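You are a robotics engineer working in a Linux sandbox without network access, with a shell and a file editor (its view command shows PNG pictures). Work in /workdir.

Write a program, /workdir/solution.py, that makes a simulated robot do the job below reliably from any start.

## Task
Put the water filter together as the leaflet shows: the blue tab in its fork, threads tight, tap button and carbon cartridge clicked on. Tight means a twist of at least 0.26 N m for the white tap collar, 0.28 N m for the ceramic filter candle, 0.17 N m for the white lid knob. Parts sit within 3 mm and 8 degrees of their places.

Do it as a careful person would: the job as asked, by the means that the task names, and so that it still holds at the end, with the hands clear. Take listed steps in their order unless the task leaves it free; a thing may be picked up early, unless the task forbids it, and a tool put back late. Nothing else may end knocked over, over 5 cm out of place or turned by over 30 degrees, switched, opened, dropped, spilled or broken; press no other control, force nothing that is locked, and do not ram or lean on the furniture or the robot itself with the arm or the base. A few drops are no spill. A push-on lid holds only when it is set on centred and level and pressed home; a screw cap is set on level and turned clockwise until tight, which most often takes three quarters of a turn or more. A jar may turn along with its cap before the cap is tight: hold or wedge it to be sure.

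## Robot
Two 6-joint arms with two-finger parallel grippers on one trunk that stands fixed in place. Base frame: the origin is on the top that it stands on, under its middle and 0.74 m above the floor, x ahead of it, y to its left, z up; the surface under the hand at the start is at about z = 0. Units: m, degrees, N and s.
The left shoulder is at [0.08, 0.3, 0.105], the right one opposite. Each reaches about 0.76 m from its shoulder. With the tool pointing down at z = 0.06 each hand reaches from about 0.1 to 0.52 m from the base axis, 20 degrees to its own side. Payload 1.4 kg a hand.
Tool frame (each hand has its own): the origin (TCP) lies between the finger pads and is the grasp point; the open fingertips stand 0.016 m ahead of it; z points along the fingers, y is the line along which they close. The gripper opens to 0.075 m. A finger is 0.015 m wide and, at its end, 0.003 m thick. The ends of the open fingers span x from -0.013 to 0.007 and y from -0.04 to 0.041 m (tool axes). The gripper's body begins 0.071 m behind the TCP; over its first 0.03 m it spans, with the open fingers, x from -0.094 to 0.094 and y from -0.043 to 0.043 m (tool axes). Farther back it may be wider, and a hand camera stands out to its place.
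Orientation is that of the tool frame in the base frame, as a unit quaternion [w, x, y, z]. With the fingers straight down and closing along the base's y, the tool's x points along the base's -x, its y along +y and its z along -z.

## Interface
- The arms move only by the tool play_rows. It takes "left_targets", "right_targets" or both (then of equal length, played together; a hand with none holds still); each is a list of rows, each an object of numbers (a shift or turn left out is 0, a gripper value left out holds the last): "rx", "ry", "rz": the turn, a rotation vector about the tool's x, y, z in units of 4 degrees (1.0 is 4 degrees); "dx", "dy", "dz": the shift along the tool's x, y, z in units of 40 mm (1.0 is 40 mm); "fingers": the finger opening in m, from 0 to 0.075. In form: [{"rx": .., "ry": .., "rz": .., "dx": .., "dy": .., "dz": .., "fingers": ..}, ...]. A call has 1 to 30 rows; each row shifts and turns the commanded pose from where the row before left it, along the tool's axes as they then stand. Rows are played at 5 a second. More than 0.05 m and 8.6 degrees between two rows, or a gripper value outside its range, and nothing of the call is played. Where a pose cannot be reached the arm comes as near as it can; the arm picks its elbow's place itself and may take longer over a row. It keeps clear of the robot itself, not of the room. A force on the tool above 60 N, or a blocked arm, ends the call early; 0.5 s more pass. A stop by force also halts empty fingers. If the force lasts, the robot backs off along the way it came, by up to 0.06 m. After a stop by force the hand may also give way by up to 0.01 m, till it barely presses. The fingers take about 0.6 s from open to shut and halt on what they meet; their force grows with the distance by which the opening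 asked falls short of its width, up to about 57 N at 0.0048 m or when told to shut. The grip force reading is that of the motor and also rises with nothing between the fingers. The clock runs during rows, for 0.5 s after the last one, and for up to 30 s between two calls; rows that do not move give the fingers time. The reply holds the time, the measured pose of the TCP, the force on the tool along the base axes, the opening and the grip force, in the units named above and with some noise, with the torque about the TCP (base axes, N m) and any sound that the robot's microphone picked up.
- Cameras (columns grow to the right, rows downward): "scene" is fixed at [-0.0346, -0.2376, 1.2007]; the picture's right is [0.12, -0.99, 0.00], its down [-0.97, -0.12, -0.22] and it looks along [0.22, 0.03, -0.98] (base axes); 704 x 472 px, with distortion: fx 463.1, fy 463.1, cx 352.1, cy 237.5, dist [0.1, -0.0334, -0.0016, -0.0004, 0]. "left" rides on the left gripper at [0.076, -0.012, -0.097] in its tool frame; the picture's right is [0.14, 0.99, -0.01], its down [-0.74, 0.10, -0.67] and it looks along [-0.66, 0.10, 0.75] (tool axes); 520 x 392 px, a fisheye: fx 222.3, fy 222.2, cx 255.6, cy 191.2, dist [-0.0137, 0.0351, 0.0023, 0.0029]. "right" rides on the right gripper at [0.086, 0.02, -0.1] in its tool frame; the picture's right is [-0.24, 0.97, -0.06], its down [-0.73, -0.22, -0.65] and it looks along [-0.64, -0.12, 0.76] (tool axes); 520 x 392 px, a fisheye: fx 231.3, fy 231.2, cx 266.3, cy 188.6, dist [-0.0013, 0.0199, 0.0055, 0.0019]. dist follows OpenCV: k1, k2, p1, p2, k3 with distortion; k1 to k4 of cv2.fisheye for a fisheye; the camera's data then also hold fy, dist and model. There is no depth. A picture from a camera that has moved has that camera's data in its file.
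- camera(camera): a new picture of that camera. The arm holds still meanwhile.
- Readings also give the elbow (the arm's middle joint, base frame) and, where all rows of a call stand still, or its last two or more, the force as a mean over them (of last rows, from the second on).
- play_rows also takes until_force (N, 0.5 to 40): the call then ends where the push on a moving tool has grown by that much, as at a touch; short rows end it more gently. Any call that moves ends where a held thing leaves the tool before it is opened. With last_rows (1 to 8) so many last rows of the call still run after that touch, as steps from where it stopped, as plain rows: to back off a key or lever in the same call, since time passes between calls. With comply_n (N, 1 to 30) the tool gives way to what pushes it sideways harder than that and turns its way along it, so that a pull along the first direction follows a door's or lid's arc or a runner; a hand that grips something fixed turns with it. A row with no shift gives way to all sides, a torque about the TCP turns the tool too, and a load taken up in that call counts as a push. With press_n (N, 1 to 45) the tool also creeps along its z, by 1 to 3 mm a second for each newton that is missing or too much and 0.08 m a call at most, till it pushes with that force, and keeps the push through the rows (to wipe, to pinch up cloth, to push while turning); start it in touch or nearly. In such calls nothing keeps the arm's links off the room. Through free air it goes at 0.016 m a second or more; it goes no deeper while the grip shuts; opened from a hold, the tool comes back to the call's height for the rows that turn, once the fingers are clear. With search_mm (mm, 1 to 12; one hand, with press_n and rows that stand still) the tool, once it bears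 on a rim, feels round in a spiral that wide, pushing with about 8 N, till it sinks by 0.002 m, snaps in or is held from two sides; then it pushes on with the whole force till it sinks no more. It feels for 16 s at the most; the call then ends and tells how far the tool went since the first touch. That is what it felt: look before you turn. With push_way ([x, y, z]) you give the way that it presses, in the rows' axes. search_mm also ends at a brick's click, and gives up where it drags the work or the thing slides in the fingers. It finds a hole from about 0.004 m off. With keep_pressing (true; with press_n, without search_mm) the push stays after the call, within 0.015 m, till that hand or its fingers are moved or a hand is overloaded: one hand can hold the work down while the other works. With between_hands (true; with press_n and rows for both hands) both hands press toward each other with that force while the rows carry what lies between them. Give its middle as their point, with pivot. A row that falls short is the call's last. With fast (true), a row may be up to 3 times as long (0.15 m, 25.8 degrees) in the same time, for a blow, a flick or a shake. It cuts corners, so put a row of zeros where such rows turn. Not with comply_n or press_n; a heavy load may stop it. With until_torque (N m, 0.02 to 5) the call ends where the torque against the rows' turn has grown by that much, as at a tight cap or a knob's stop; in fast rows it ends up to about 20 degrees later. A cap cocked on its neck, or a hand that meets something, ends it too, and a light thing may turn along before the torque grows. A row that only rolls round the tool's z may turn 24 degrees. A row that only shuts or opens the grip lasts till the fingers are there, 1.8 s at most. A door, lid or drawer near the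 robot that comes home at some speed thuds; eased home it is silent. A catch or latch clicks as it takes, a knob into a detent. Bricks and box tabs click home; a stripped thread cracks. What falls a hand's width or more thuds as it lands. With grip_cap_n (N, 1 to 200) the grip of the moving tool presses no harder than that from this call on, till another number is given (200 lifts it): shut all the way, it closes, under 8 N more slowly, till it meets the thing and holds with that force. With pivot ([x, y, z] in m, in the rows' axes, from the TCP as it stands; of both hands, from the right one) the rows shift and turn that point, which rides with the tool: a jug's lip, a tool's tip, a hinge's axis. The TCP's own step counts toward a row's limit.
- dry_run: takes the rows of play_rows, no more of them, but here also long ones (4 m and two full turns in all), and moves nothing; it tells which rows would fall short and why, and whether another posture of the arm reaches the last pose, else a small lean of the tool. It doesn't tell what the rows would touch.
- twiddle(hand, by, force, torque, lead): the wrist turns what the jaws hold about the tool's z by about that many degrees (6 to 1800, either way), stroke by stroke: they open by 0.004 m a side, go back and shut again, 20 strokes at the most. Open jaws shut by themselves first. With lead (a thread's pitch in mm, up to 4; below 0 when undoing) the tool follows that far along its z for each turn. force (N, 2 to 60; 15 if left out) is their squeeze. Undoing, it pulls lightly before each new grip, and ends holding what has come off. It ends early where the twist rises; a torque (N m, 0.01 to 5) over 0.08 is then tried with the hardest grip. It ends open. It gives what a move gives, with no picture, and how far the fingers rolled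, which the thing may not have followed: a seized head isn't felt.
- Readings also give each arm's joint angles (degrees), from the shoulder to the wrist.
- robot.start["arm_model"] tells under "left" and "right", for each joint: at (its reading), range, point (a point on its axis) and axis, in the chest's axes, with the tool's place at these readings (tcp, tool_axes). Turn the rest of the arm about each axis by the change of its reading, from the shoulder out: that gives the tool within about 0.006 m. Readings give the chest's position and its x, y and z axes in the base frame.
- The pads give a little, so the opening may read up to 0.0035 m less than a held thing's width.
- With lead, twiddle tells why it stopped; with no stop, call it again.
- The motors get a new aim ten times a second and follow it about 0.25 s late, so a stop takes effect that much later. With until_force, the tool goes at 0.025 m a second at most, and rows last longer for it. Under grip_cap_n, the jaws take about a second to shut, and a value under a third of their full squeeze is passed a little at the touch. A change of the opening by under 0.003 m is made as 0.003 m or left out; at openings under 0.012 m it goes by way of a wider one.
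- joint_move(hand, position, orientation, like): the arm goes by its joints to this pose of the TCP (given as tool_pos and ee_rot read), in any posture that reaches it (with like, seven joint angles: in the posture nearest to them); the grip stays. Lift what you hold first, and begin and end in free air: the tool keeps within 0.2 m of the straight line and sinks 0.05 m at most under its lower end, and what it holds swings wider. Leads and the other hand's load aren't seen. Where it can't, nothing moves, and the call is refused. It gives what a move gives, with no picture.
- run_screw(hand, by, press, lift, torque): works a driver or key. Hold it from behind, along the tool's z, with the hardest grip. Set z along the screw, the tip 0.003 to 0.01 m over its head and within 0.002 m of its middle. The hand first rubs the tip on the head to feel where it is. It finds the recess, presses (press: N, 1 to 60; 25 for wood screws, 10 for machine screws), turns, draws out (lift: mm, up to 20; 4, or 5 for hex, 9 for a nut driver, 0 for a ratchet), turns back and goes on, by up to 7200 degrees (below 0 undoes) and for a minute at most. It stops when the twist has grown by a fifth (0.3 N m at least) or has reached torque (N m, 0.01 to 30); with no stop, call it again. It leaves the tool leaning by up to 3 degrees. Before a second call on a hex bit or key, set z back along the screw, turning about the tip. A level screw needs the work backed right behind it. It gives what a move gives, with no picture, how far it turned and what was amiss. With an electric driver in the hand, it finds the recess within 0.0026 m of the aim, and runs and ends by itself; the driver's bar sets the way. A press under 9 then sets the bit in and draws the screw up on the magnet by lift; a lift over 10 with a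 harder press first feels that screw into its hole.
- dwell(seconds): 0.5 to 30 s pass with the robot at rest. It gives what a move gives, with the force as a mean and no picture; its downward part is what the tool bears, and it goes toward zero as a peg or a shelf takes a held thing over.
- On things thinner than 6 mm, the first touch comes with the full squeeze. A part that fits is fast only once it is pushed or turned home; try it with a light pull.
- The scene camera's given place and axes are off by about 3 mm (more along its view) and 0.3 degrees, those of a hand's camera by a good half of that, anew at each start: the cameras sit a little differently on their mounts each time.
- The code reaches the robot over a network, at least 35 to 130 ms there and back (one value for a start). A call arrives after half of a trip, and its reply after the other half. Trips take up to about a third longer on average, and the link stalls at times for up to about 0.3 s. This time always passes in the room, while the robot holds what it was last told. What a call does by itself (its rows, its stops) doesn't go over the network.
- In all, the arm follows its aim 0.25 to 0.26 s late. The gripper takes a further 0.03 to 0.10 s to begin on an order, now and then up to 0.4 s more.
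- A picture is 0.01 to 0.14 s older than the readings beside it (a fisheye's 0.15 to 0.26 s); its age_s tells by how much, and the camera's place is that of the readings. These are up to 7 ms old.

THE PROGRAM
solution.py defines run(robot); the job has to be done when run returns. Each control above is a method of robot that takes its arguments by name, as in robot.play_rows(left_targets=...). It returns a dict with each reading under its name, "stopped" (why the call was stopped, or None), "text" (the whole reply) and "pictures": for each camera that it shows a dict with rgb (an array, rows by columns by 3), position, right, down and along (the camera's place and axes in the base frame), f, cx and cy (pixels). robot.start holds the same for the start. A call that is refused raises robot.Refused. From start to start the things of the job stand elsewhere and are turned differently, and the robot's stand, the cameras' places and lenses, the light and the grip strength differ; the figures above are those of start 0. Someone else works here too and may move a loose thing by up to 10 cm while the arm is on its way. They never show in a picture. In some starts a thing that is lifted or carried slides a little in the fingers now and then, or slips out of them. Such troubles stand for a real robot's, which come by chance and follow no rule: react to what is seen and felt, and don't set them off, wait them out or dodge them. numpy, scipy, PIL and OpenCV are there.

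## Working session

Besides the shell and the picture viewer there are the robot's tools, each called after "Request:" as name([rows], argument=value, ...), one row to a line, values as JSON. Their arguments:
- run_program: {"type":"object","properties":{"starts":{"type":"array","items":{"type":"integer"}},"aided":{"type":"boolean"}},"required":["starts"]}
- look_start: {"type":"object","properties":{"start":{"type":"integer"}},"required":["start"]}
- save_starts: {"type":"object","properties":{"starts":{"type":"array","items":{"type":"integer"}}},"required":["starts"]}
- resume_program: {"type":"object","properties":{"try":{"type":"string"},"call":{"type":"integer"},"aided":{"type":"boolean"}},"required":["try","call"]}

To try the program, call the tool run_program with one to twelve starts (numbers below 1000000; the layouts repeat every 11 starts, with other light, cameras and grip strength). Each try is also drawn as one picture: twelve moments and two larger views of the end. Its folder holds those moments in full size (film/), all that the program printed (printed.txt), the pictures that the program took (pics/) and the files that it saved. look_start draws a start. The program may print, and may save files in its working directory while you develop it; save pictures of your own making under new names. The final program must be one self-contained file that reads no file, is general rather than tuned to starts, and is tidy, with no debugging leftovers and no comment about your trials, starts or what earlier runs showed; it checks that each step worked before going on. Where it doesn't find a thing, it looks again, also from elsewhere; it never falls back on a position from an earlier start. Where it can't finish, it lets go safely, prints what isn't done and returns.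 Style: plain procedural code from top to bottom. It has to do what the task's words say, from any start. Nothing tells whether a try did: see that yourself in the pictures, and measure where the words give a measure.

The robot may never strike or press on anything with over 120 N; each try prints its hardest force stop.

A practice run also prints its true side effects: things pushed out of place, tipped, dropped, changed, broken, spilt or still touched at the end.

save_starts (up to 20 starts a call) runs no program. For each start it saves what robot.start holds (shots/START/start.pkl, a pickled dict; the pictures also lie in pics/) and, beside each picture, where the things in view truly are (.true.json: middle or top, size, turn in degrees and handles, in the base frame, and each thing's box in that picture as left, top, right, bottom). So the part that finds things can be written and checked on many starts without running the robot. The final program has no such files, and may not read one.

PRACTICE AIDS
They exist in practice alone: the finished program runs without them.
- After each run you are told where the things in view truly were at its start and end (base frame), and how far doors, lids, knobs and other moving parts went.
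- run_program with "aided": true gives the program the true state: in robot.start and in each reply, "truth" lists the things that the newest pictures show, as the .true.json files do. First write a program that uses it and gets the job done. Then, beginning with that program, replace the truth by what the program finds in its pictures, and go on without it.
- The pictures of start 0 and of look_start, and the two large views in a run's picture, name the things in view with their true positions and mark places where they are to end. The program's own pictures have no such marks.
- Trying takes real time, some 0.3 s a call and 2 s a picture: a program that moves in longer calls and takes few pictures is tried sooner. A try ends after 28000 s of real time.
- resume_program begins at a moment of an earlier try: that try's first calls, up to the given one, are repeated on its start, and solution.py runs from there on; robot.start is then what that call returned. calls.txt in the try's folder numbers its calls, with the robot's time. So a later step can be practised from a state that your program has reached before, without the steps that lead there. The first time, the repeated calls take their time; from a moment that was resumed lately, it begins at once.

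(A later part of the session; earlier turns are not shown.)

```bash
cd /workdir && cat src/k_build.py src/z_run.py; cat dev/mk.sh dev/hooks.py; ls exp dev runs; cat exp/e22.py
```

```text
# ---------------------------------------------------------------- building the filter

TWISTS = {"collar": (0.26, 5), "candle": (0.28, 5), "knob": (0.17, 15)}  # the twist that is tight, the push meanwhile
PUSHES = {"seal": (4.6, 23.2, (12, 20)), "button": (18, 6, (20, 28, 34, 40, 45)), "carbon": (29.6, 6, (20, 28, 34, 40, 45))}


def align(plan, seat, height):
    """Brings the load to this height above its seat, by eye. Gives the tool's pose with the load in its seat."""
    arm, thing = plan.arm, plan.arm.load

    def goal():
        return cell.base.pose @ seat @ spin("z", plan.put * (thing.kind != "deck")) @ inv(thing.hold)

    travel(arm, shift(z=height + 6) @ goal())
    for count in range(5):
        if not check_hold(see_base(arm)):
            raise Trouble(f"the {thing.kind} does not show in the fingers")
        off = offset_of(inv(cell.base.pose @ seat) @ true_tool(arm) @ inv(goal()) @ cell.base.pose @ seat)
        if count and norm(off[:2]) < 0.6 and norm(off[3:]) < 1.2:
            break
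        move(arm, shift(z=height) @ goal())
    return goal()


def turn_rows(arm, centre, degrees):
    """Rows that swing the tool round an upright axis."""
    count = int(abs(degrees) / 8) + 1
    turns = shift(*centre) @ spin("z", np.arange(1, count + 1) * degrees / count) @ shift(*-centre)
    return rows_through(arm, joints_for(arm, turns @ true_tool(arm)))


def put_in(plan, seat):
    """Lowers the load into its place, as far as it goes with a light push."""
    arm, kind = plan.arm, plan.arm.load.kind
    spec = PARTS[kind]
    for _ in range(3):
        goal = align(plan, seat, (spec.rim - spec.seat) * cell.size + 6)
        if not spec.squeeze:
            move(arm, shift(z=spec.rests * cell.size) @ goal, 3.0)
            return
        enough = spec.rests * cell.size + 2.5
        if lower(arm, goal) < enough:
            return
        if kind == "deck":
            for degrees in (2.5, -5, 2.5):
                play(arm, turn_rows(arm, cell.base.pose[:3, 3], degrees) + [{"dx": 0.0}] * 2, press_n=4, push_way=push_way(arm))
                if true_tool(arm)[2, 3] - goal[2, 3] < enough:
                    return
        else:
            press(arm, 4, search_mm=3)
            if lower(arm, goal) < enough:
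                return
        rise(arm, goal[2, 3] + (spec.rim - spec.seat) * cell.size + 12 - true_tool(arm)[2, 3])
        loosen(BASE, (1.5, 1.5, 1))
    raise Trouble(f"the {kind} does not go into its place")


def push_home(kind, seat):
    """Pushes the part down with the fingertips, harder and harder; one that clicks on, till it clicks. Gives the arm."""
    top, opening, forces = PUSHES[kind]

    def tips(turn, tilt, height=0):
        return (cell.base.pose @ seat @ shift(z=top + height) @ grow(1 / cell.size) @ spin("z", turn)
                @ spin("y", -tilt) @ DOWN @ shift(-5.5, 0, -16))

    start = PARTS[kind].rests + 8
    arm, tilt, turn, _ = best_hand(tips, (8, 14, 20, 28, 36, 44), (0, start + 10), opening, False)
    park(other(arm))
    travel(arm, tips(turn, tilt, start + 10))
    see_base(arm)
    set_fingers(arm, opening * cell.size, 3, grip_cap_n=200)
    settle(arm, tips(turn, tilt, start), 0.4)
    inward = -apply(cell.base.pose, seat[:3, 3] * (1, 1, 0)) + cell.base.pose[:3, 3]
    lower(arm, tips(turn, tilt), 6)
    for force in forces:
        press(arm, force, 5, inward / 900 - UP)
        if clicked():
            break
    rise(arm, HOVER)
    set_fingers(arm, 45, 2)
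    return arm


def clicked():
    return "snap" in cell.heard or "click" in cell.heard


def twist(arm, kind, centre, degrees):
    """Turns the part in the fingers clockwise. Tells whether it is tight now."""
    tight, push = TWISTS[kind]
    if not play(arm, turn_rows(arm, centre, -degrees), press_n=push, push_way=push_way(arm), until_torque=0.15):
        return False
    for _ in range(7):
        play(arm, turn_rows(arm, centre, -3) + [{"dx": 0.0}] * 2, press_n=push, push_way=push_way(arm))
        if arm.torque[2] > 1.45 * tight + 0.05:
            return True
    return False


def screw(kind, seat):
    """Screws the part down, stroke by stroke, till it is tight. Gives the arm."""
    name = "candle's top" if kind == "candle" else kind
    opening = PARTS[name].width * cell.size + 12

    def grasp(turn, tilt, height=3):
        return grasp_of(name, cell.base.pose @ seat @ shift(z=height), turn, tilt)

    arm, tilt, turn, stroke = best_hand(grasp, PARTS[name].tilts, (0, 20), opening, True)
    park(other(arm))
    travel(arm, grasp(turn, tilt, 30), opening)
    see_base(arm)
    for count in range(int(1700 / stroke)):
        move(arm, grasp(turn, tilt), 8.0)
        grip(arm, name, 57)
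        done = twist(arm, kind, apply(cell.base.pose, seat[:3, 3]), stroke)
        set_fingers(arm, opening, 3)
        if done:
            rise(arm, HOVER)
            return arm
        now = wrap(bearing((inv(cell.base.pose) @ true_tool(arm))[:3, 1]) - 90 - turn + stroke / 2) + turn - stroke / 2
        play(arm, rows_through(arm, joints_for(arm, grasp(np.linspace(now, turn, int(abs(turn - now) / 8) + 2)[1:], tilt))))
        loosen(BASE, (1, 1, 0.5))
        see_base(arm)
    rise(arm, HOVER)
    raise Trouble(f"the {kind} does not get tight")


def seat_check(arm, kind, seat):
    """How far the part sits off its seat, as a shift and a turn; None if it does not show there."""
    loosen(BASE, (1.5, 1.5, 1))
    wide = kind in ("deck", "tank", "lid")
    view = snap(arm)
    locate(view, cell.base)
    spread = [1.0, 1.0, 3, 1.5, 1.5, 3 if kind == "deck" else 0.01] if wide else [0.7, 0.7, 4, 3, 3, 0.01]
    found = fit(view, SHAPES[kind], cell.base.pose @ seat, spread, screen_for(view, None))
    return offset_of(inv(cell.base.pose @ seat) @ found.pose) if found.score > LEAST else None


def add_to_filter(kind, seat, off):
    """From now on the part belongs to the filter's shape. What comes on a wide part goes by where that part lies."""
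    base, play_in_seat = cell.base, shift(*off[:2]) @ spin("z", off[5])
    if kind in ("deck", "tank", "lid"):
        base.pose = base.pose @ play_in_seat
        base.shape, base.face = placed(base.shape, inv(play_in_seat)), placed(base.face, inv(play_in_seat))
    base.shape = base.shape + placed(SHAPES[kind], seat)
    base.face = (base.face if kind not in ("deck", "lid") else []) + placed(SHAPES[kind], seat)
    cell.fitted.append(kind)


def place(kind, seat):
    """Brings a part to its seat and lets go of it. Gives the arm, and whether the part is fast already."""
    plan = fetch(kind, cell.base.pose @ seat)
    arm, thing, cell.heard = plan.arm, plan.arm.load, ""
    loosen(BASE, (0.4, 0.4, 0.15))
    put_in(plan, seat)
    fast = twist(arm, kind, apply(cell.base.pose, seat[:3, 3]), plan.stroke) if kind in TWISTS else kind not in PUSHES or clicked()
    cell.things.remove(thing)
    let_go(arm)
    return arm, fast


def fasten(kind, seat, arm, fast):
    """Pushes or screws the part home unless it is fast, and checks that it sits in its place."""
    if not fast:
        arm = screw(kind, seat) if kind in TWISTS else push_home(kind, seat)
    off = seat_check(arm, kind, seat)
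    if off is None or abs(off[2]) > 2.5:
        raise Trouble(f"the {kind} is not in its place")
    add_to_filter(kind, seat, off)


# ---------------------------------------------------------------- the job

ATTEMPTS = 6
STEPS = [(kind, stud) for kind in PARTS if kind in MARKS for stud in range(MARKS[kind][0])]


def begin(robot):
    set_up(robot)
    first = overview(prepare(robot.start["pictures"]["scene"]))
    cell.clutter = [box((-100, 900), (-1200, 1200), (-10, 130)), box((600, 900), (-1200, 1200), (0, 400))]
    for arm in cell.arms:
        rise(arm, 50)
    survey(MARKS, [first])


def put_aside(arm):
    """Sets the load down on the bare table."""
    thing = arm.load
    turns = np.zeros(1) if thing.lying or thing.kind == "deck" else TURNS
    for pose in free_places(thing):
        merit = merits(arm, pose @ spin("z", turns) @ inv(thing.hold), (0, HOVER), arm.opening + 13, obstacles())
        if merit.max() > 8:
            return set_down(arm, pose, turns[merit.argmax()])
    raise Trouble(f"there is no room to set the {thing.kind} down")


def recover(kind):
    """After a mishap: lifts the hands clear, finds all things anew and sets down what a hand still holds."""
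    for arm in cell.arms:
        if arm.load and not check_hold(snap(arm)) and arm.opening < PARTS[arm.load.kind].width * cell.size - 5:
            arm.load = None
        if not arm.load:
            set_fingers(arm, arm.opening + 13, 3)
        rise(arm, 60)
    survey([kind])
    for arm in cell.arms:
        if arm.load:
            put_aside(arm)


def do_step(kind, stud):
    """Fits one part, with some more tries if anything goes wrong."""
    seat, hand = seat_of(kind, stud), None
    for attempt in range(ATTEMPTS):
        try:
            if attempt:
                recover(kind)
                hand = hand if missing(kind) else None
            hand = hand or place(kind, seat)
            return fasten(kind, seat, *hand)
        except Trouble as trouble:
            print(f"{kind}: {trouble}")
    raise Trouble(f"the {kind} could not be fitted")


def run(robot):
    try:
        begin(robot)
        for kind, stud in STEPS:
            do_step(kind, stud)
        print("The filter is put together.")
    except Trouble as trouble:
        print(f"Stopped: {trouble}. Not done:", ", ".join(kind for kind, _ in STEPS[len(cell.fitted):]))
    for arm in cell.arms:
        park(arm)
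#!/bin/bash
cd /workdir && cat src/*.py dev/hooks.py "$1" > solution.py && python3 -m py_compile solution.py && echo built


# ================================================================ DEV HOOKS
import pickle,json,sys,time
np.set_printoptions(precision=1,suppress=True,linewidth=200)
NAMES={'filter base':'base','red tap seal':'seal','tap spindle':'spindle','mineral stone cartridge':'mineral','candle deck':'deck','black rubber washer':'washer','blue mesh sleeve':'sleeve','clear upper tank':'tank','blue filter lid':'lid','white tap collar':'collar','blue tap button':'button','black carbon cartridge':'carbon','ceramic filter candle':'candle','white lid knob':'knob'}
DEV=SimpleNamespace(crops=[],tags=[],n=0,truth=[],fits=[],spent={},calls=0,t0=time.time())
def P(*a):
    print(f"[{DEV.calls}|{cell.reply.get('time_s',0):.0f}]",*[round(x,2) if isinstance(x,(float,np.floating)) else x for x in a])
def dev_crop(v,items,size=300,margin=12):
    px=[project(v,Q,e[0],e[1])[0] for Q,e in items if len(e[0])] or [np.zeros((1,2))];al=np.concatenate(px);al=al[sample(v.valid,al[None])[0]>0]
    if len(al)<3: al=np.array([[0,0],v.valid.shape[::-1]])
    c=(al.max(0)+al.min(0))/2;r=(al.max(0)-al.min(0)).max()/2+margin;z=size/2/r
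    M=np.array([[-z,0,z*c[0]+size/2],[0,-z,z*c[1]+size/2]]) if v.model=='fisheye' else np.array([[z,0,-z*c[0]+size/2],[0,z,-z*c[1]+size/2]])
    im=cv2.warpAffine(np.clip(v.rgb*190,0,255).astype(np.uint8),M,(size,size),flags=cv2.INTER_CUBIC)
    for p in px:
        for u in p@M[:,:2].T+M[:,2]: cv2.circle(im,tuple(np.round(np.clip(u,-999,999)*8).astype(int).tolist()),6,(255,0,0),-1,cv2.LINE_AA,3)
    return im
_fit=fit
def fit(view,shape,pose,spread,screen):
    f=_fit(view,shape,pose,spread,screen)
    if view.model=='fisheye':
        who=sys._getframe(1).f_code.co_name
        im=dev_crop(view,[(f.pose,visible_edges(view,shape,f.pose,screen))])
        cv2.putText(im,f"{len(DEV.crops)} c{DEV.calls} {who[:8]} {f.score:.2f} v{norm(f.values):.1f}",(2,12),0,0.42,(255,255,0),1)
        DEV.crops.append(im)
    return f
def dev_save():
    for k in range(0,len(DEV.crops),20):
        ims=DEV.crops[k:k+20];W=np.zeros((300*((len(ims)+4)//5),1500,3),np.uint8)
        for i,im in enumerate(ims): W[i//5*300:i//5*300+300,i%5*300:i%5*300+300]=im
        cv2.imwrite(f'fits{k//20:02d}.jpg',W[:,:,::-1],[cv2.IMWRITE_JPEG_QUALITY,88])
class Spy:
    def __init__(s,r): s.r=r;s.start=r.start;s.Refused=r.Refused;DEV.truth=r.start.get('truth',[])
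    def __getattr__(s,k):
        def call(**kw):
            DEV.calls+=1;t=time.time();t1=cell.reply['time_s'] if hasattr(cell,'reply') else 0;out=getattr(s.r,k)(**kw)
            key=k+('+press' if 'press_n' in kw else '')+('+load' if any(a.load for a in cell.arms) and k!='camera' else '');e=DEV.spent.setdefault(key,[0,0,0]);e[0]+=1;e[1]+=time.time()-t;e[2]+=out.get('time_s',t1)-t1
            if out.get('truth'): DEV.truth=out['truth']
            odd=[l for l in out['text'].split('\n') if l.strip() and not l.startswith(('time_s','left_','right_','left joints','right joints','chest '))]
            odd+=[f'{q}={out[q]}' for q in out if q not in('stopped','text','truth','pictures') and not q.startswith(('time_s','left','right','chest '))]
            if k!='camera' and (odd or out['stopped']): P('  >>',(' | '.join(odd) or out['stopped']).replace("; the commanded pose now lies on the row's line, as far along as the tool got",'')[:330])
            return out
        return call
def truth(kind):
    return [(np.array(t['centre'])*1000,t['tilt'],t['yaw'],t['foot_top_z']) for t in DEV.truth if NAMES.get(t['name'])==kind]
def the(kind): return [t for t in cell.things if t.kind==kind][0]
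def keep(name='state.pkl',**more):
    pickle.dump({k:v for k,v in vars(cell).items() if k not in('robot','reply')}|{'dev':dict(calls=DEV.calls,truth=DEV.truth,**more)},open(f'{name}','wb'));P('KEPT',name)
def restore(robot,path):
    vars(cell).update(pickle.load(open('/workdir/runs/'+path,'rb')));cell.robot=robot;note(robot.start);DEV.calls=cell.dev['calls'];DEV.truth=DEV.truth or cell.dev['truth'];return cell.dev
def brief(x):
    if isinstance(x,SimpleNamespace):
        if hasattr(x,'merit'): return f'plan({x.arm.name} w{x.way} t{x.tilt:.0f} {x.pick:.0f}>{x.put:.0f} s{x.stroke} m{x.merit:.0f})'
        if hasattr(x,'score'): return f'fit({x.score:.2f} v{norm(x.values):.1f})'
        if hasattr(x,'kind'): return f'{x.kind}{x.pose[:3,3].round()}'
        return getattr(x,'name','view')
    if isinstance(x,np.ndarray): return str((x[:3,3] if x.shape==(4,4) else x).round(1)) if x.size<17 else 'arr'
    if isinstance(x,(float,np.floating)): return f'{x:.1f}'
    if isinstance(x,(tuple,list)): return '('+' '.join(map(brief,x))+')'
    return 'fn' if callable(x) else str(x)[:30]
def trace(name,extra=None):
    f=globals()[name]
    def g(*a,**k):
        out=f(*a,**k);P(name,*[brief(x) for x in a],*[f'{q}={brief(v)}' for q,v in k.items()],'->',brief(out),*([extra(*a)] if extra else []));return out
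    globals()[name]=g
def arm_state(arm,*a): return f'F{arm.force} T{np.round(arm.torque,2).tolist()} o{arm.opening:.1f} z{true_tool(arm)[2,3]:.1f}'
def base_truth():
    t=truth('base')
    if not t: return ''
    return f'base est {cell.base.pose[:3,3]} {bearing(cell.base.pose[:3,0]):.1f} size {cell.size:.3f} true {t[0][0]} tilt {t[0][1]} yaw {t[0][2]} {t[0][3]}'
for _n,_e in (('next_carry',None),('go_above',None),('lower',arm_state),('press',arm_state),('grip',arm_state),('twist',arm_state),('best_hand',None),('seat_check',None),('set_down',None),('calibrate',lambda a:base_truth()),
              ('check_hold',lambda v:f'slid {offset_of(inv(v.arm.load.grasped)@v.arm.load.hold)}'),('align',lambda p,*a:f'off {(true_tool(p.arm)@p.arm.load.hold-cell.base.pose@a[0])[:3,3]} lean {lean(true_tool(p.arm)@p.arm.load.hold):.1f}'),
              ('survey',lambda *a:f'missing {[k for k in MARKS if missing(k)]}')): trace(_n,_e)
_run=globals().get('run')
def run(robot):
    try: experiment(Spy(robot))
    finally:
        dev_save();print('real',round(time.time()-DEV.t0),'cpu',round(time.process_time()),{k:[round(x) for x in e] for k,e in DEV.spent.items()})
def steps(first,last):
    for i in range(first,last):
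        P('=== STEP',i,STEPS[i]);do_step(*STEPS[i]);P(base_truth(),truth(STEPS[i][0]));keep(f's{i+1}.pkl')
_place=place
def place(kind,seat):
    out=_place(kind,seat)
    if not out[1]: keep(f'p{len(cell.fitted)}.pkl',arm=out[0].name)
    return out
dev:
ba.py
base.py
bundle.py
cam.py
hooks.py
kin.py
lib.py
mk.sh
mv.py
par.py
proj.py
scn.py
shapes0.py
sheet.py

exp:
common.py
e1.py
e10.py
e11.py
e12.py
e2.py
e20.py
e21.py
e22.py
e3.py
e4.py
e5.py
e6.py
e7.py
e8.py
e9.py

runs:
002_start1
003_start6
004_start6
005_start6
006_start1
007_start1
008_start12
008_start23
009_start6
010_start6
011_start6
012_start6
013_start6
014_start6
015_start6
016_start6
017_start6
018_start6
019_start6
020_start6
021_start6
022_start0
022_start1
022_start10
022_start2
022_start3
022_start4
022_start5
022_start6
022_start7
022_start8
022_start9
023_start6
024_start6
025_start6
026_start6
027_start7
028_start7
def state(arm,tag):
    v=snap(arm);t=[x for x in truth('candle') if x[0][2]>100]
    P(tag,t,'deck',truth('deck'),arm_state(arm));return v
def experiment(robot):
    restore(robot,'027_start7/p4.pkl');arm=cell.arms[0];seat=seat_of('candle',0)
    add_to_filter('candle',seat@shift(z=5),np.zeros(6));loosen(BASE,(4,4,3))
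    locate(state(arm,'start'),cell.base)
    def tips(turn,tilt,height=0):
        return cell.base.pose@seat@shift(z=92.8+height)@grow(1/cell.size)@spin('z',turn)@spin('y',-tilt)@DOWN@shift(-6.5,0,-16)
    arm,tilt,turn,_=best_hand(lambda a,b:tips(a,b,8),(20,28,36,44,52),(0,20),6,False)
    travel(arm,tips(turn,tilt,20));see_base(arm)
    set_fingers(arm,0,2,grip_cap_n=10)
    R=8
    settle(arm,shift(R)@tips(turn,tilt,12),0.4)
    lower(arm,tips(turn,tilt),5)
    for force,r,n,revs in((6,9.5,10,1),(6,9.5,10,1),(10,10.5,10,1),(10,10.5,6,1),(14,11,10,1)):
        a=np.arange(1,n*revs+1)*-2*np.pi/n
        here=true_tool(arm);c=tips(turn,tilt);c[2,3]=here[2,3]
        poses=np.array([shift(r*np.cos(x),r*np.sin(x))@c for x in a])
        rows=rows_through(arm,joints_for(arm,poses))
        for k in range(2):
            play(arm,rows[k*n//2:(k+1)*n//2],press_n=force,push_way=push_way(arm),keep_pressing=True)
            state(arm,f'F{force} r{r} n{n} at {(true_tool(arm)-c)[:3,3]}')
```

View /workdir/start0/pics/000_scene.png

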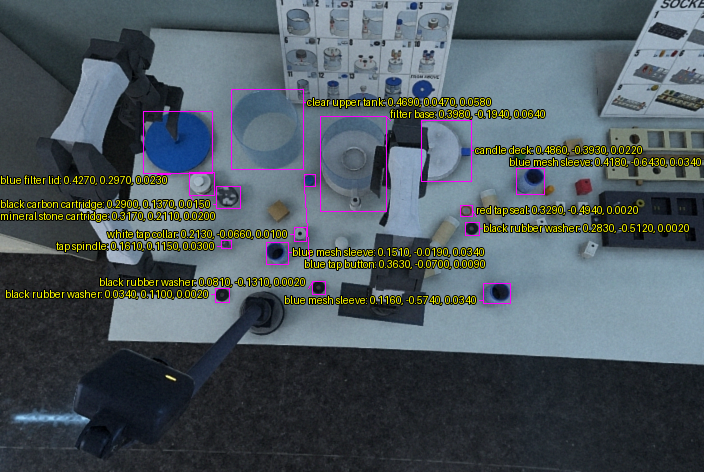

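```bash
cd /workdir && ls runs/027_start7 runs/028_start7 runs/026_start6 runs/025_start6 pics; cat runs/027_start7/printed.txt | cut -c1-220 | head -150; cat exp/e21.py
```

```text
pics:

runs/025_start6:
calls.txt
film.png
fits00.jpg
printed.txt
solution.py

runs/026_start6:
calls.txt
film.png
fits00.jpg
fits01.jpg
fits02.jpg
fits03.jpg
fits04.jpg
fits05.jpg
fits06.jpg
fits07.jpg
p10.pkl
p11.pkl
p5.pkl
printed.txt
s10.pkl
s11.pkl
s6.pkl
s8.pkl
s9.pkl
solution.py

runs/027_start7:
calls.txt
film
film.png
fits00.jpg
fits01.jpg
fits02.jpg
fits03.jpg
fits04.jpg
fits05.jpg
fits06.jpg
p4.pkl
pics
printed.txt
s10.pkl
s7.pkl
s8.pkl
s9.pkl
solution.py

runs/028_start7:
calls.txt
film
film.png
fits00.jpg
pics
printed.txt
solution.py
[5|10] survey {'lid': (1, 0.4, 0.45, [(86.8, (view) -> None missing []
[5|10] === STEP 6 ('deck', 0)
[5|10] next_carry deck [390.8 197.6 108.9] -> (deck[457. -28.   0.] plan(left w0 t28 80>80 sFalse m34) None)
[16|47] calibrate left -> None base est [392.8 202.5   0.1] -110.8 size 0.967 true [366. 205.  61.] tilt 0 yaw -110.0 [-0.002, 0.124]
[18|50] go_above deck[457. -25.   1.] plan(left w0 t28 80>80 sFalse m34) -> True
[20|54] grip left deck 57 0 -> None F[ 0.7 -0.8  0.9] T[-0.09, 0.07, -0.01] o15.6 z39.1
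[23|58] check_hold view -> fit(0.57 v0.4) slid [ 0.2  0.5 -0.1  0.6 -0.4 -0.1]
[25|60] check_hold view -> fit(0.56 v0.4) slid [ 0.1  0.6  0.   0.8 -0.2 -0.1]
[27|61] check_hold view -> fit(0.57 v0.4) slid [ 0.2  0.6 -0.2  0.6 -0.2  0.2]
[29|63] check_hold view -> fit(0.57 v0.4) slid [ 0.1  0.7 -0.1  0.7 -0.2  0.1]
[29|63] align plan(left w0 t28 80>80 sFalse m34) [  0.    0.  112.9] 20.1 -> [392.  201.7 148.8] off [ 0.3 -0.3 20.5] lean 0.0
[30|67] press left 4 13 -> 14.0 F[0.6 0.2 1.1] T[-0.13, 0.04, -0.05] o15.6 z155.3
[31|69] press left 4 6 -> 0.8 F[-1.4  1.5  4.5] T[-0.45, -0.06, 0.0] o15.6 z154.5
[31|69] lower left [392.  201.7 148.8] -> 5.7 F[-1.4  1.5  4.5] T[-0.45, -0.06, 0.0] o15.6 z154.5
[37|74] check_hold view -> fit(0.56 v0.5) slid [ 0.1  0.6 -0.2  0.7 -0.3 -0.2]
[39|76] check_hold view -> fit(0.57 v0.4) slid [ 0.2  0.6 -0.2  0.6 -0.2  0.1]
[41|78] check_hold view -> fit(0.56 v0.5) slid [ 0.2  0.6 -0.3  0.6 -0.4 -0.2]
[41|78] align plan(left w0 t28 80>80 sFalse m34) [  0.    0.  112.9] 20.1 -> [392.2 201.9 148.9] off [-0.1 -0.2 20.7] lean 0.4
[42|82] press left 4 13 -> 14.6 F[ 1.6 -0.1  1.7] T[-0.25, -0.01, -0.01] o15.6 z155.0
[43|83] press left 4 6 -> -0.1 F[0.1 0.6 3.7] T[-0.23, 0.07, 0.0] o15.6 z155.1
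[43|83] lower left [392.2 201.9 148.9] -> 6.2 F[0.1 0.6 3.7] T[-0.23, 0.07, 0.0] o15.6 z155.1
[49|89] check_hold view -> fit(0.58 v0.4) slid [ 0.1  0.6 -0.2  0.7 -0.3 -0. ]
[51|91] check_hold view -> fit(0.56 v0.4) slid [ 0.1  0.6 -0.1  0.7 -0.2  0.1]
[53|93] check_hold view -> fit(0.55 v0.4) slid [ 0.1  0.7 -0.1  0.7 -0.2 -0.2]
[55|94] check_hold view -> fit(0.56 v0.4) slid [ 0.1  0.6 -0.2  0.7 -0.2  0.1]
[57|96] check_hold view -> fit(0.55 v0.4) slid [ 0.1  0.7 -0.1  0.8 -0.2 -0.2]
[58|98] align plan(left w0 t28 80>80 sFalse m34) [  0.    0.  112.9] 20.1 -> [392.7 202.3 148.8] off [ 0.4 -0.1 20.3] lean 0.1
[59|101] press left 4 13 -> 13.9 F[ 1.4 -0.   1.6] T[-0.16, -0.05, 0.02] o15.6 z155.2
[60|103] press left 4 6 -> 0.7 F[-1.9  1.3  3.1] T[-0.26, -0.1, 0.0] o15.6 z154.5
[60|103] lower left [392.7 202.3 148.8] -> 5.8 F[-1.9  1.3  3.1] T[-0.26, -0.1, 0.0] o15.6 z154.5
deck: the deck does not go into its place
[65|107] check_hold view -> fit(0.58 v0.4) slid [ 0.1  0.6 -0.2  0.7 -0.2  0. ]
[71|119] survey (deck) -> None missing []
[74|134] check_hold view -> fit(0.58 v0.4) slid [-0.   0.6 -0.2  0.7 -0.  -0.2]
[75|137] press left 4 10 -> 7.7 F[ 1.1 -0.8  1.1] T[-0.19, -0.05, -0.01] o15.6 z42.0
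[76|139] press left 4 6 -> 1.8 F[ 0.9 -0.1  3.1] T[-0.41, 0.01, -0.02] o15.6 z40.2
[77|141] press left 4 5 -> -0.0 F[0.8 0.1 3.1] T[-0.28, -0.02, -0.01] o15.6 z40.2
[77|141] lower left [459.4 -59.2  34.8] -> 5.4 F[0.8 0.1 3.1] T[-0.28, -0.02, -0.01] o15.6 z40.2
[80|143] set_down left [460.  -60.    0.9] 0.0 -> None
[80|143] next_carry deck [391.  197.9 110.2] -> (deck[461. -59.   1.] plan(left w0 t32 90>90 sFalse m34) None)
[83|148] go_above deck[461. -59.   1.] plan(left w0 t32 90>90 sFalse m34) -> True
[86|153] grip left deck 57 0 -> None F[ 0.4  0.2 -0.1] T[-0.1, 0.08, 0.0] o15.6 z38.3
[89|157] check_hold view -> fit(0.56 v0.9) slid [-0.2 -0.1 -0.3  1.   0.  -0.4]
[91|159] check_hold view -> fit(0.57 v0.9) slid [-0.2 -0.2 -0.3  0.9 -0.  -0.3]
[93|160] check_hold view -> fit(0.57 v0.8) slid [-0.2 -0.2 -0.4  0.8  0.  -0.2]
[93|160] align plan(left w0 t32 90>90 sFalse m34) [  0.    0.  112.9] 20.2 -> [391.5 201.1 148.4] off [-0.4 -0.  19.7] lean 0.1
[94|164] press left 4 12 -> 13.5 F[ 0.6 -0.2  2. ] T[-0.26, -0.07, -0.01] o15.6 z154.5
[95|166] press left 4 6 -> -0.0 F[-1.6  0.8  3.4] T[-0.18, 0.02, 0.03] o15.6 z154.5
[95|166] lower left [391.5 201.1 148.4] -> 6.2 F[-1.6  0.8  3.4] T[-0.18, 0.02, 0.03] o15.6 z154.5
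[101|172] check_hold view -> fit(0.57 v0.8) slid [-0.1 -0.1 -0.3  1.1 -0.  -0.1]
[103|173] check_hold view -> fit(0.57 v0.8) slid [-0.1 -0.1 -0.3  1.1 -0.  -0.2]
[105|175] check_hold view -> fit(0.56 v0.9) slid [-0.1 -0.1 -0.3  1.1 -0.  -0.2]
[107|177] check_hold view -> fit(0.55 v1.0) slid [-0.2 -0.1 -0.3  1.1 -0.  -0.5]
[109|178] check_hold view -> fit(0.55 v1.0) slid [-0.2 -0.2 -0.3  1.  -0.1 -0.6]
[110|180] align plan(left w0 t32 90>90 sFalse m34) [  0.    0.  112.9] 20.2 -> [391.1 199.5 148.3] off [-0.5 -0.3 19.8] lean 0.2
[111|183] press left 4 12 -> 13.8 F[1.1 0.3 1.9] T[-0.32, -0.12, 0.0] o15.6 z154.4
[112|185] press left 4 6 -> 0.1 F[-1.7  1.5  4.1] T[-0.27, -0.1, -0.03] o15.6 z154.3
[112|185] lower left [391.1 199.5 148.3] -> 5.9 F[-1.7  1.5  4.1] T[-0.27, -0.1, -0.03] o15.6 z154.3
[118|191] check_hold view -> fit(0.56 v0.9) slid [-0.1 -0.1 -0.3  1.2 -0.  -0.3]
[120|192] check_hold view -> fit(0.56 v1.1) slid [-0.2 -0.1 -0.3  1.2 -0.1 -0.5]
[122|194] check_hold view -> fit(0.55 v0.9) slid [-0.1 -0.1 -0.3  1.2 -0.  -0.3]
[122|194] align plan(left w0 t32 90>90 sFalse m34) [  0.    0.  112.9] 20.2 -> [390.9 198.7 148.3] off [ 0.   0.4 19.8] lean 0.2
[123|198] press left 4 12 -> 15.4 F[-0.3  0.3  1.8] T[-0.13, -0.38, -0.03] o15.6 z152.7
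[124|199] press left 4 5 -> 0.5 F[-3.1  1.1  4.6] T[-0.15, -0.39, 0.0] o15.6 z152.2
[124|199] lower left [390.9 198.7 148.3] -> 3.9 F[-3.1  1.1  4.6] T[-0.15, -0.39, 0.0] o15.6 z152.2
[128|204] seat_check left deck [  0.    0.  112.9] -> [ 0.7 -0.6 -0.3  1.1  0.2  1.4]
[128|204] base est [390.9 198.2   0.8] -109.9 size 0.969 true [366. 202.  61.] tilt 0 yaw -109.0 [-0.002, 0.124] [(array([388., 190., 130.]), 0, -109.0, [0.108, 0.152])]
[128|204] KEPT s7.pkl
[128|204] === STEP 7 ('washer', 0)
[128|204] next_carry washer [419.1 164.7 129. ] -> (washer[335.  17.   1.] plan(left w0 t24 -50>90 sFalse m23) None)
[132|210] go_above washer[332.  18.   0.] plan(left w0 t24 -50>90 sFalse m23) -> True
[137|216] press left 3 5 -> 5.1 F[-0.9  0.9  1.5] T[-0.08, 0.04, -0.03] o48.3 z17.0
[137|216] lower left [331.6  18.9  17.5] 3 -> -0.5 F[-0.9  0.9  1.5] T[-0.08, 0.04, -0.03] o48.3 z17.0
[138|219] grip left washer 8 0 -> None F[-0.8  0.7  4. ] T[-0.01, 0.01, -0.02] o30.0 z16.8
[141|224] check_hold view -> fit(0.61 v1.1) slid [ 0.8  0.2 -0.1 -0.1 -1.8 -0. ]
[143|225] check_hold view -> fit(0.61 v1.9) slid [ 1.1  0.5 -0.3 -0.4 -2.6 -0.1]
[143|225] align plan(left w0 t24 -50>90 sFalse m23) [ 22.6  39.1 132.2] 23.9 -> [418.7 164.9 146.5] off [ 0.2  0.1 24.1] lean 0.6
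[144|229] press left 4 15 -> 24.6 F[ 2.3 -1.   1.9] T[-0.01, 0.0, 0.0] o31.5 z145.9
[144|229] lower left [418.7 164.9 146.5] -> -0.6 F[ 2.3 -1.   1.9] T[-0.01, 0.0, 0.0] o31.5 z145.9
[147|232] seat_check left washer [ 22.6  39.1 132.2] -> [-0.2  0.1 -0.1  0.9 -0.1 -0. ]
[147|232] base est [391.3 197.5   1.1] -110.2 size 0.964 true [366. 202.  61.] tilt 0 yaw -109.0 [-0.002, 0.124] [(array([228., 446.,   0.]), 0, 98.0, [-0.002, 0.003]), (array([ 457., -215.,    0.]), 0, 81.0, [-0.002, 0.
[147|232] KEPT s8.pkl
[147|232] === STEP 8 ('washer', 1)
[147|232] next_carry washer [406.4 238.4 128.6] -> (washer[226. 440.   1.] plan(left w0 t24 -10>100 sFalse m22) None)
[151|238] go_above washer[230. 445.  -0.] plan(left w0 t24 -10>100 sFalse m22) -> True
[156|244] press left 3 5 -> 3.6 F[-0.1 -0.2  0.8] T[-0.02, -0.02, 0.02] o48.3 z17.1
[156|244] lower left [228.9 445.2  16.7] 3 -> 0.5 F[-0.1 -0.2  0.8] T[-0.02, -0.02, 0.02] o48.3 z17.1
[157|247] grip left washer 8 0 -> None F[ 0.1 -0.   1.2] T[-0.03, 0.04, 0.05] o30.4 z16.9
[160|252] check_hold view -> fit(0.62 v1.5) slid [ 0.2  0.4 -1.1  0.6 -1.3 -0. ]
[162|253] check_hold view -> fit(0.61 v1.7) slid [ 0.4  0.3 -1.2  0.7 -1.6 -0. ]
[164|254] check_hold view -> fit(0.62 v1.7) slid [ 0.4  0.3 -1.2  0.7 -1.7  0. ]
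[166|256] check_hold view -> fit(0.62 v1.8) slid [ 0.4  0.3 -1.3  0.7 -1.7 -0. ]
[168|258] check_hold view -> fit(0.64 v1.7) slid [ 0.4  0.3 -1.2  0.7 -1.7 -0. ]
[169|259] align plan(left w0 t24 -10>100 sFalse m22) [-45.2   0.  132.2] 23.9 -> [404.6 238.1 146. ] off [ 0.2 -0.2 24.6] lean 0.3
[170|263] press left 4 15 -> 24.5 F[ 2.1 -0.1  1.5] T[0.02, 0.01, -0.02] o31.2 z146.1
[170|263] lower left [404.6 238.1 146. ] -> 0.0 F[ 2.1 -0.1  1.5] T[0.02, 0.01, -0.02] o31.2 z146.1
[173|265] seat_check left washer [-45.2   0.  132.2] -> [ 0.8  0.5 -0.1  0.6  0.1 -0. ]
[173|265] base est [390.6 196.4  -0.3] -109.8 size 0.969 true [366. 202.  61.] tilt 0 yaw -109.0 [-0.002, 0.124] [(array([406., 241., 130.]), 0, 97.0, [0.128, 0.133]), (array([ 457., -215.,    0.]), 0, 81.0, [-0.002, 0.0
[173|265] KEPT s9.pkl
[173|265] === STEP 9 ('washer', 2)
[173|265] next_carry washer [347.5 188.6 127.8] -> (washer[ 456. -218.   -0.] plan(right w0 t40 10>170 sFalse m21) None)
[184|284] calibrate right -> None base est [390.9 196.8  -0.6] -109.8 size 0.969 true [366. 202.  61.] tilt 0 yaw -109.0 [-0.002, 0.124]
[186|287] go_above washer[ 457. -216.   -1.] plan(right w0 t40 10>170 sFalse m21) -> True
[189|292] press right 3 4 -> 5.0 F[-4.6 -0.9  7.2] T[0.04, 0.0, 0.02] o49.0 z13.6
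[189|292] lower right [ 451.8 -216.6   15. ] 3 -> -1.4 F[-4.6 -0.9  7.2] T[0.04, 0.0, 0.02] o49.0 z13.6
washer: the fingers missed the washer
[198|312] survey (washer) -> None missing []
[198|312] next_carry washer [347.7 189.  127. ] -> (washer[ 457. -219.   -1.] plan(right w0 t40 10>170 sFalse m21) None)
[201|326] go_above washer[ 457. -216.   -1.] plan(right w0 t40 10>170 sFalse m21) -> True
[204|330] press right 3 4 -> 4.5 F[-3.7 -0.3  7.4] T[-0.17, -0.02, -0.07] o50.2 z13.8
[204|330] lower right [ 451.9 -217.1   15. ] 3 -> -1.1 F[-3.7 -0.3  7.4] T[-0.17, -0.02, -0.07] o50.2 z13.8
[205|336] grip right washer 8 0 -> None F[-4.9 -0.8  9.7] T[-0.02, 0.1, 0.02] o30.8 z14.0
[208|341] check_hold view -> fit(0.63 v1.1) slid [-0.4 -0.2 -1.1 -0.5  0.2 -0. ]
[210|342] check_hold view -> fit(0.66 v1.1) slid [-0.3 -0.2 -1.2 -0.3 -0.1 -0. ]
[212|344] check_hold view -> fit(0.67 v1.2) slid [-0.3 -0.3 -1.2 -0.3 -0.1 -0. ]
[214|345] check_hold view -> fit(0.64 v1.1) slid [-0.3 -0.3 -1.2 -0.3  0.  -0. ]
[214|345] align plan(right w0 t40 10>170 sFalse m21) [ 22.6 -39.1 132.2] 23.8 -> [344.9 184.7 143.9] off [ 0.5  0.1 26.1] lean 0.4
[215|349] press right 4 16 -> 27.0 F[1.7 2.9 2.8] T[-0.03, 0.05, -0.01] o31.5 z143.1
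[215|349] lower right [344.9 184.7 143.9] -> -0.8 F[1.7 2.9 2.8] T[-0.03, 0.05, -0.01] o31.5 z143.1
[218|352] seat_check right washer [ 22.6 -39.1 132.2] -> [ 0.2  0.3 -0.5  2.3  8.   0. ]
[218|352] base est [391.7 197.3  -1.3] -110.1 size 0.970 true [366. 202.  61.] tilt 0 yaw -109.0 [-0.002, 0.124] [(array([408., 242., 130.]), 0, 97.0, [0.128, 0.133]), (array([350., 193., 130.]), 0, 131.0, [0.128, 0.133]
[218|352] KEPT s10.pkl
[218|352] next_carry candle [419.8 163.7 132.6] -> (candle[166. 175.  17.] plan(left w0 t62 12>150 s120.0 m30) None)
[221|363] go_above candle[166. 177.  17.] plan(left w0 t62 12>150 s120.0 m30) -> True
[223|367] grip left candle 40 0 -> None F[-0.   0.1 -0.1] T[0.04, 0.0, 0.02] o36.1 z23.3
[226|374] check_hold view -> fit(0.64 v1.1) slid [-1.8  0.  -0.2 -0.1  2.2  0. ]
[228|375] check_hold view -> fit(0.69 v1.0) slid [-1.5  0.1 -0.1  0.   2.   0. ]
[230|377] check_hold view -> fit(0.69 v1.0) slid [-1.7  0.1 -0.1  0.1  2.1  0. ]
[232|378] check_hold view -> fit(0.70 v1.1) slid [-2.2 -0.1 -0.  -0.2  2.5  0. ]
[234|380] check_hold view -> fit(0.70 v1.1) slid [-2.1 -0.1 -0.  -0.3  2.3  0. ]
[234|380] align plan(left w0 t62 12>150 s120.0 m30) [ 22.6  39.1 138. ] 18.2 -> [415.3 161.4 189.9] off [-0.5  0.2 17.6] lean 0.0
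[235|383] press left 4 11 -> 7.7 F[-0.3 -2.2  2.8] T[-0.04, 0.12, 0.0] o36.1 z199.9
[236|385] press left 4 7 -> -0.0 F[-0.1 -2.   3.8] T[-0.04, 0.14, -0.06] o36.1 z199.9
[236|385] lower left [415.3 161.4 189.9] -> 10.0 F[-0.1 -2.   3.8] T[-0.04, 0.14, -0.06] o36.1 z199.9
[237|385]   >> the left tool went since the first touch: [-0.0022, -0.0003, -0.0001] | the left tool went since the first touch=[-0.0022, -0.0003, -0.0001]
[237|402] press left 4 search_mm=3 -> 0.3 F[-0.7 -0.9  3.9] T[-0.06, 0.07, 0.02] o36.1 z199.6
[238|404] press left 4 7 -> 0.1 F[-0.7  0.4  3.6] T[-0.06, 0.01, 0.02] o36.1 z199.5
[238|404] lower left [415.3 161.4 189.9] -> 9.5 F[-0.7  0.4  3.6] T[-0.06, 0.01, 0.02] o36.1 z199.5
[242|407] check_hold view -> fit(0.70 v1.1) slid [-2.  -0.  -0.  -0.2  2.2  0. ]
[244|408] check_hold view -> fit(0.67 v1.1) slid [-1.9  0.1 -0.  -0.   2.2  0. ]
[246|410] check_hold view -> fit(0.69 v1.0) slid [-1.8  0.1 -0.  -0.1  2.1  0. ]
[248|411] check_hold view -> fit(0.68 v1.1) slid [-2.  -0.   0.  -0.2  2.2  0. ]
[248|411] align plan(left w0 t62 12>150 s120.0 m30) [ 22.6  39.1 138. ] 18.2 -> [415.7 162.6 189.9] off [ 0.1 -0.6 17.8] lean 0.2
[249|414] press left 4 11 -> 7.5 F[-0.1 -2.   2.3] T[-0.05, 0.08, -0.01] o36.1 z200.3
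[250|417] press left 4 8 -> 0.0 F[-1.  -1.8  4. ] T[-0.09, 0.12, 0.01] o36.1 z200.2
[250|417] lower left [415.7 162.6 189.9] -> 10.3 F[-1.  -1.8  4. ] T[-0.09, 0.12, 0.01] o36.1 z200.2
[251|417]   >> the left tool went since the first touch: [-0.0012, -0.0006, 0.0] | the left tool went since the first touch=[-0.0012, -0.0006, 0.0]
[251|434] press left 4 search_mm=3 -> -0.0 F[-0.8 -0.7  3.9] T[0.0, -0.05, 0.0] o36.1 z200.2
[252|436] press left 4 8 -> 0.6 F[-0.4  0.1  4.2] T[-0.01, 0.07, -0.01] o36.1 z199.6
[252|436] lower left [415.7 162.6 189.9] -> 9.7 F[-0.4  0.1  4.2] T[-0.01, 0.07, -0.01] o36.1 z199.6
def experiment(robot):
    begin(robot)
    steps(6,10)
    place('candle',seat_of('candle',0))
ATTEMPTS=2
```

```bash
cd /workdir && for d in runs/022_* runs/008_*; do echo $d $(stat -c %y $d/printed.txt | cut -c12-19) $(stat -c %y $d/solution.py | cut -c12-19) $(grep -a '^real' $d/printed.txt | cut -c1-30); done; nproc; free -g; ps aux --sort=-%cpu | head -5 | cut -c1-200; tail -3 runs/027_start7/printed.txt | cut -c1-600;  tail -1 runs/026_start6/printed.txt | cut -c1-600; tail -1 runs/023_start6/printed.txt | cut -c1-600
```

```text
runs/022_start0 05:04:26 05:04:17 real 9 cpu 1 {'play_rows': [6,
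runs/022_start1 05:04:02 05:03:52 real 9 cpu 1 {'play_rows': [6,
runs/022_start10 05:04:28 05:04:19 real 8 cpu 1 {'play_rows': [6,
runs/022_start2 05:04:05 05:03:55 real 9 cpu 1 {'play_rows': [6,
runs/022_start3 05:04:15 05:04:06 real 8 cpu 1 {'play_rows': [6,
runs/022_start4 05:04:15 05:04:06 real 8 cpu 1 {'play_rows': [6,
runs/022_start5 05:04:02 05:03:52 real 9 cpu 1 {'play_rows': [6,
runs/022_start6 05:04:00 05:03:51 real 9 cpu 1 {'play_rows': [6,
runs/022_start7 05:04:14 05:04:05 real 8 cpu 1 {'play_rows': [6,
runs/022_start8 05:04:17 05:04:08 real 9 cpu 1 {'play_rows': [6,
runs/022_start9 05:04:27 05:04:18 real 8 cpu 1 {'play_rows': [6,
runs/008_start12 03:40:53 03:40:52
runs/008_start23 03:40:53 03:40:53
2
               total        used        free      shared  buff/cache   available
Mem:               3           0           3           0           0           3
Swap:              0           0           0
USER       PID %CPU %MEM    VSZ   RSS TTY      STAT START   TIME COMMAND
root         1  0.4  0.3  64748 12948 ?        S<Ll 07:05   0:10 /process_api --firecracker-init --addr 0.0.0.0:2024 --max-ws-buffer-size 32768 --block-local-connections --log-vsock-port 5002 --contro
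root       407  0.1  0.0      0     0 ?        I    07:05   0:04 [kdamond.0]
root      1530  0.0  0.0      0     0 ?        I    07:16   0:00 [kworker/1:1-cgroup_pidlist_destroy]
[268|455] twist left candle [420.7 167.1 132.7] 120.0 -> False F[ 0.  -1.8  4.7] T[0.38, 0.31, 0.06] o36.1 z197.7
[270|458] KEPT p4.pkl
real 579 cpu 69 {'play_rows': [64, 88, 181], 'camera': [77, 45, 0], 'play_rows+load': [80, 116, 143], 'play_rows+press+load': [45, 260, 128], 'play_rows+press': [4, 3, 6]}
<run_path>.Trouble: the candle could not be fitted
<run_path>.Trouble: the left arm does not reach there
```

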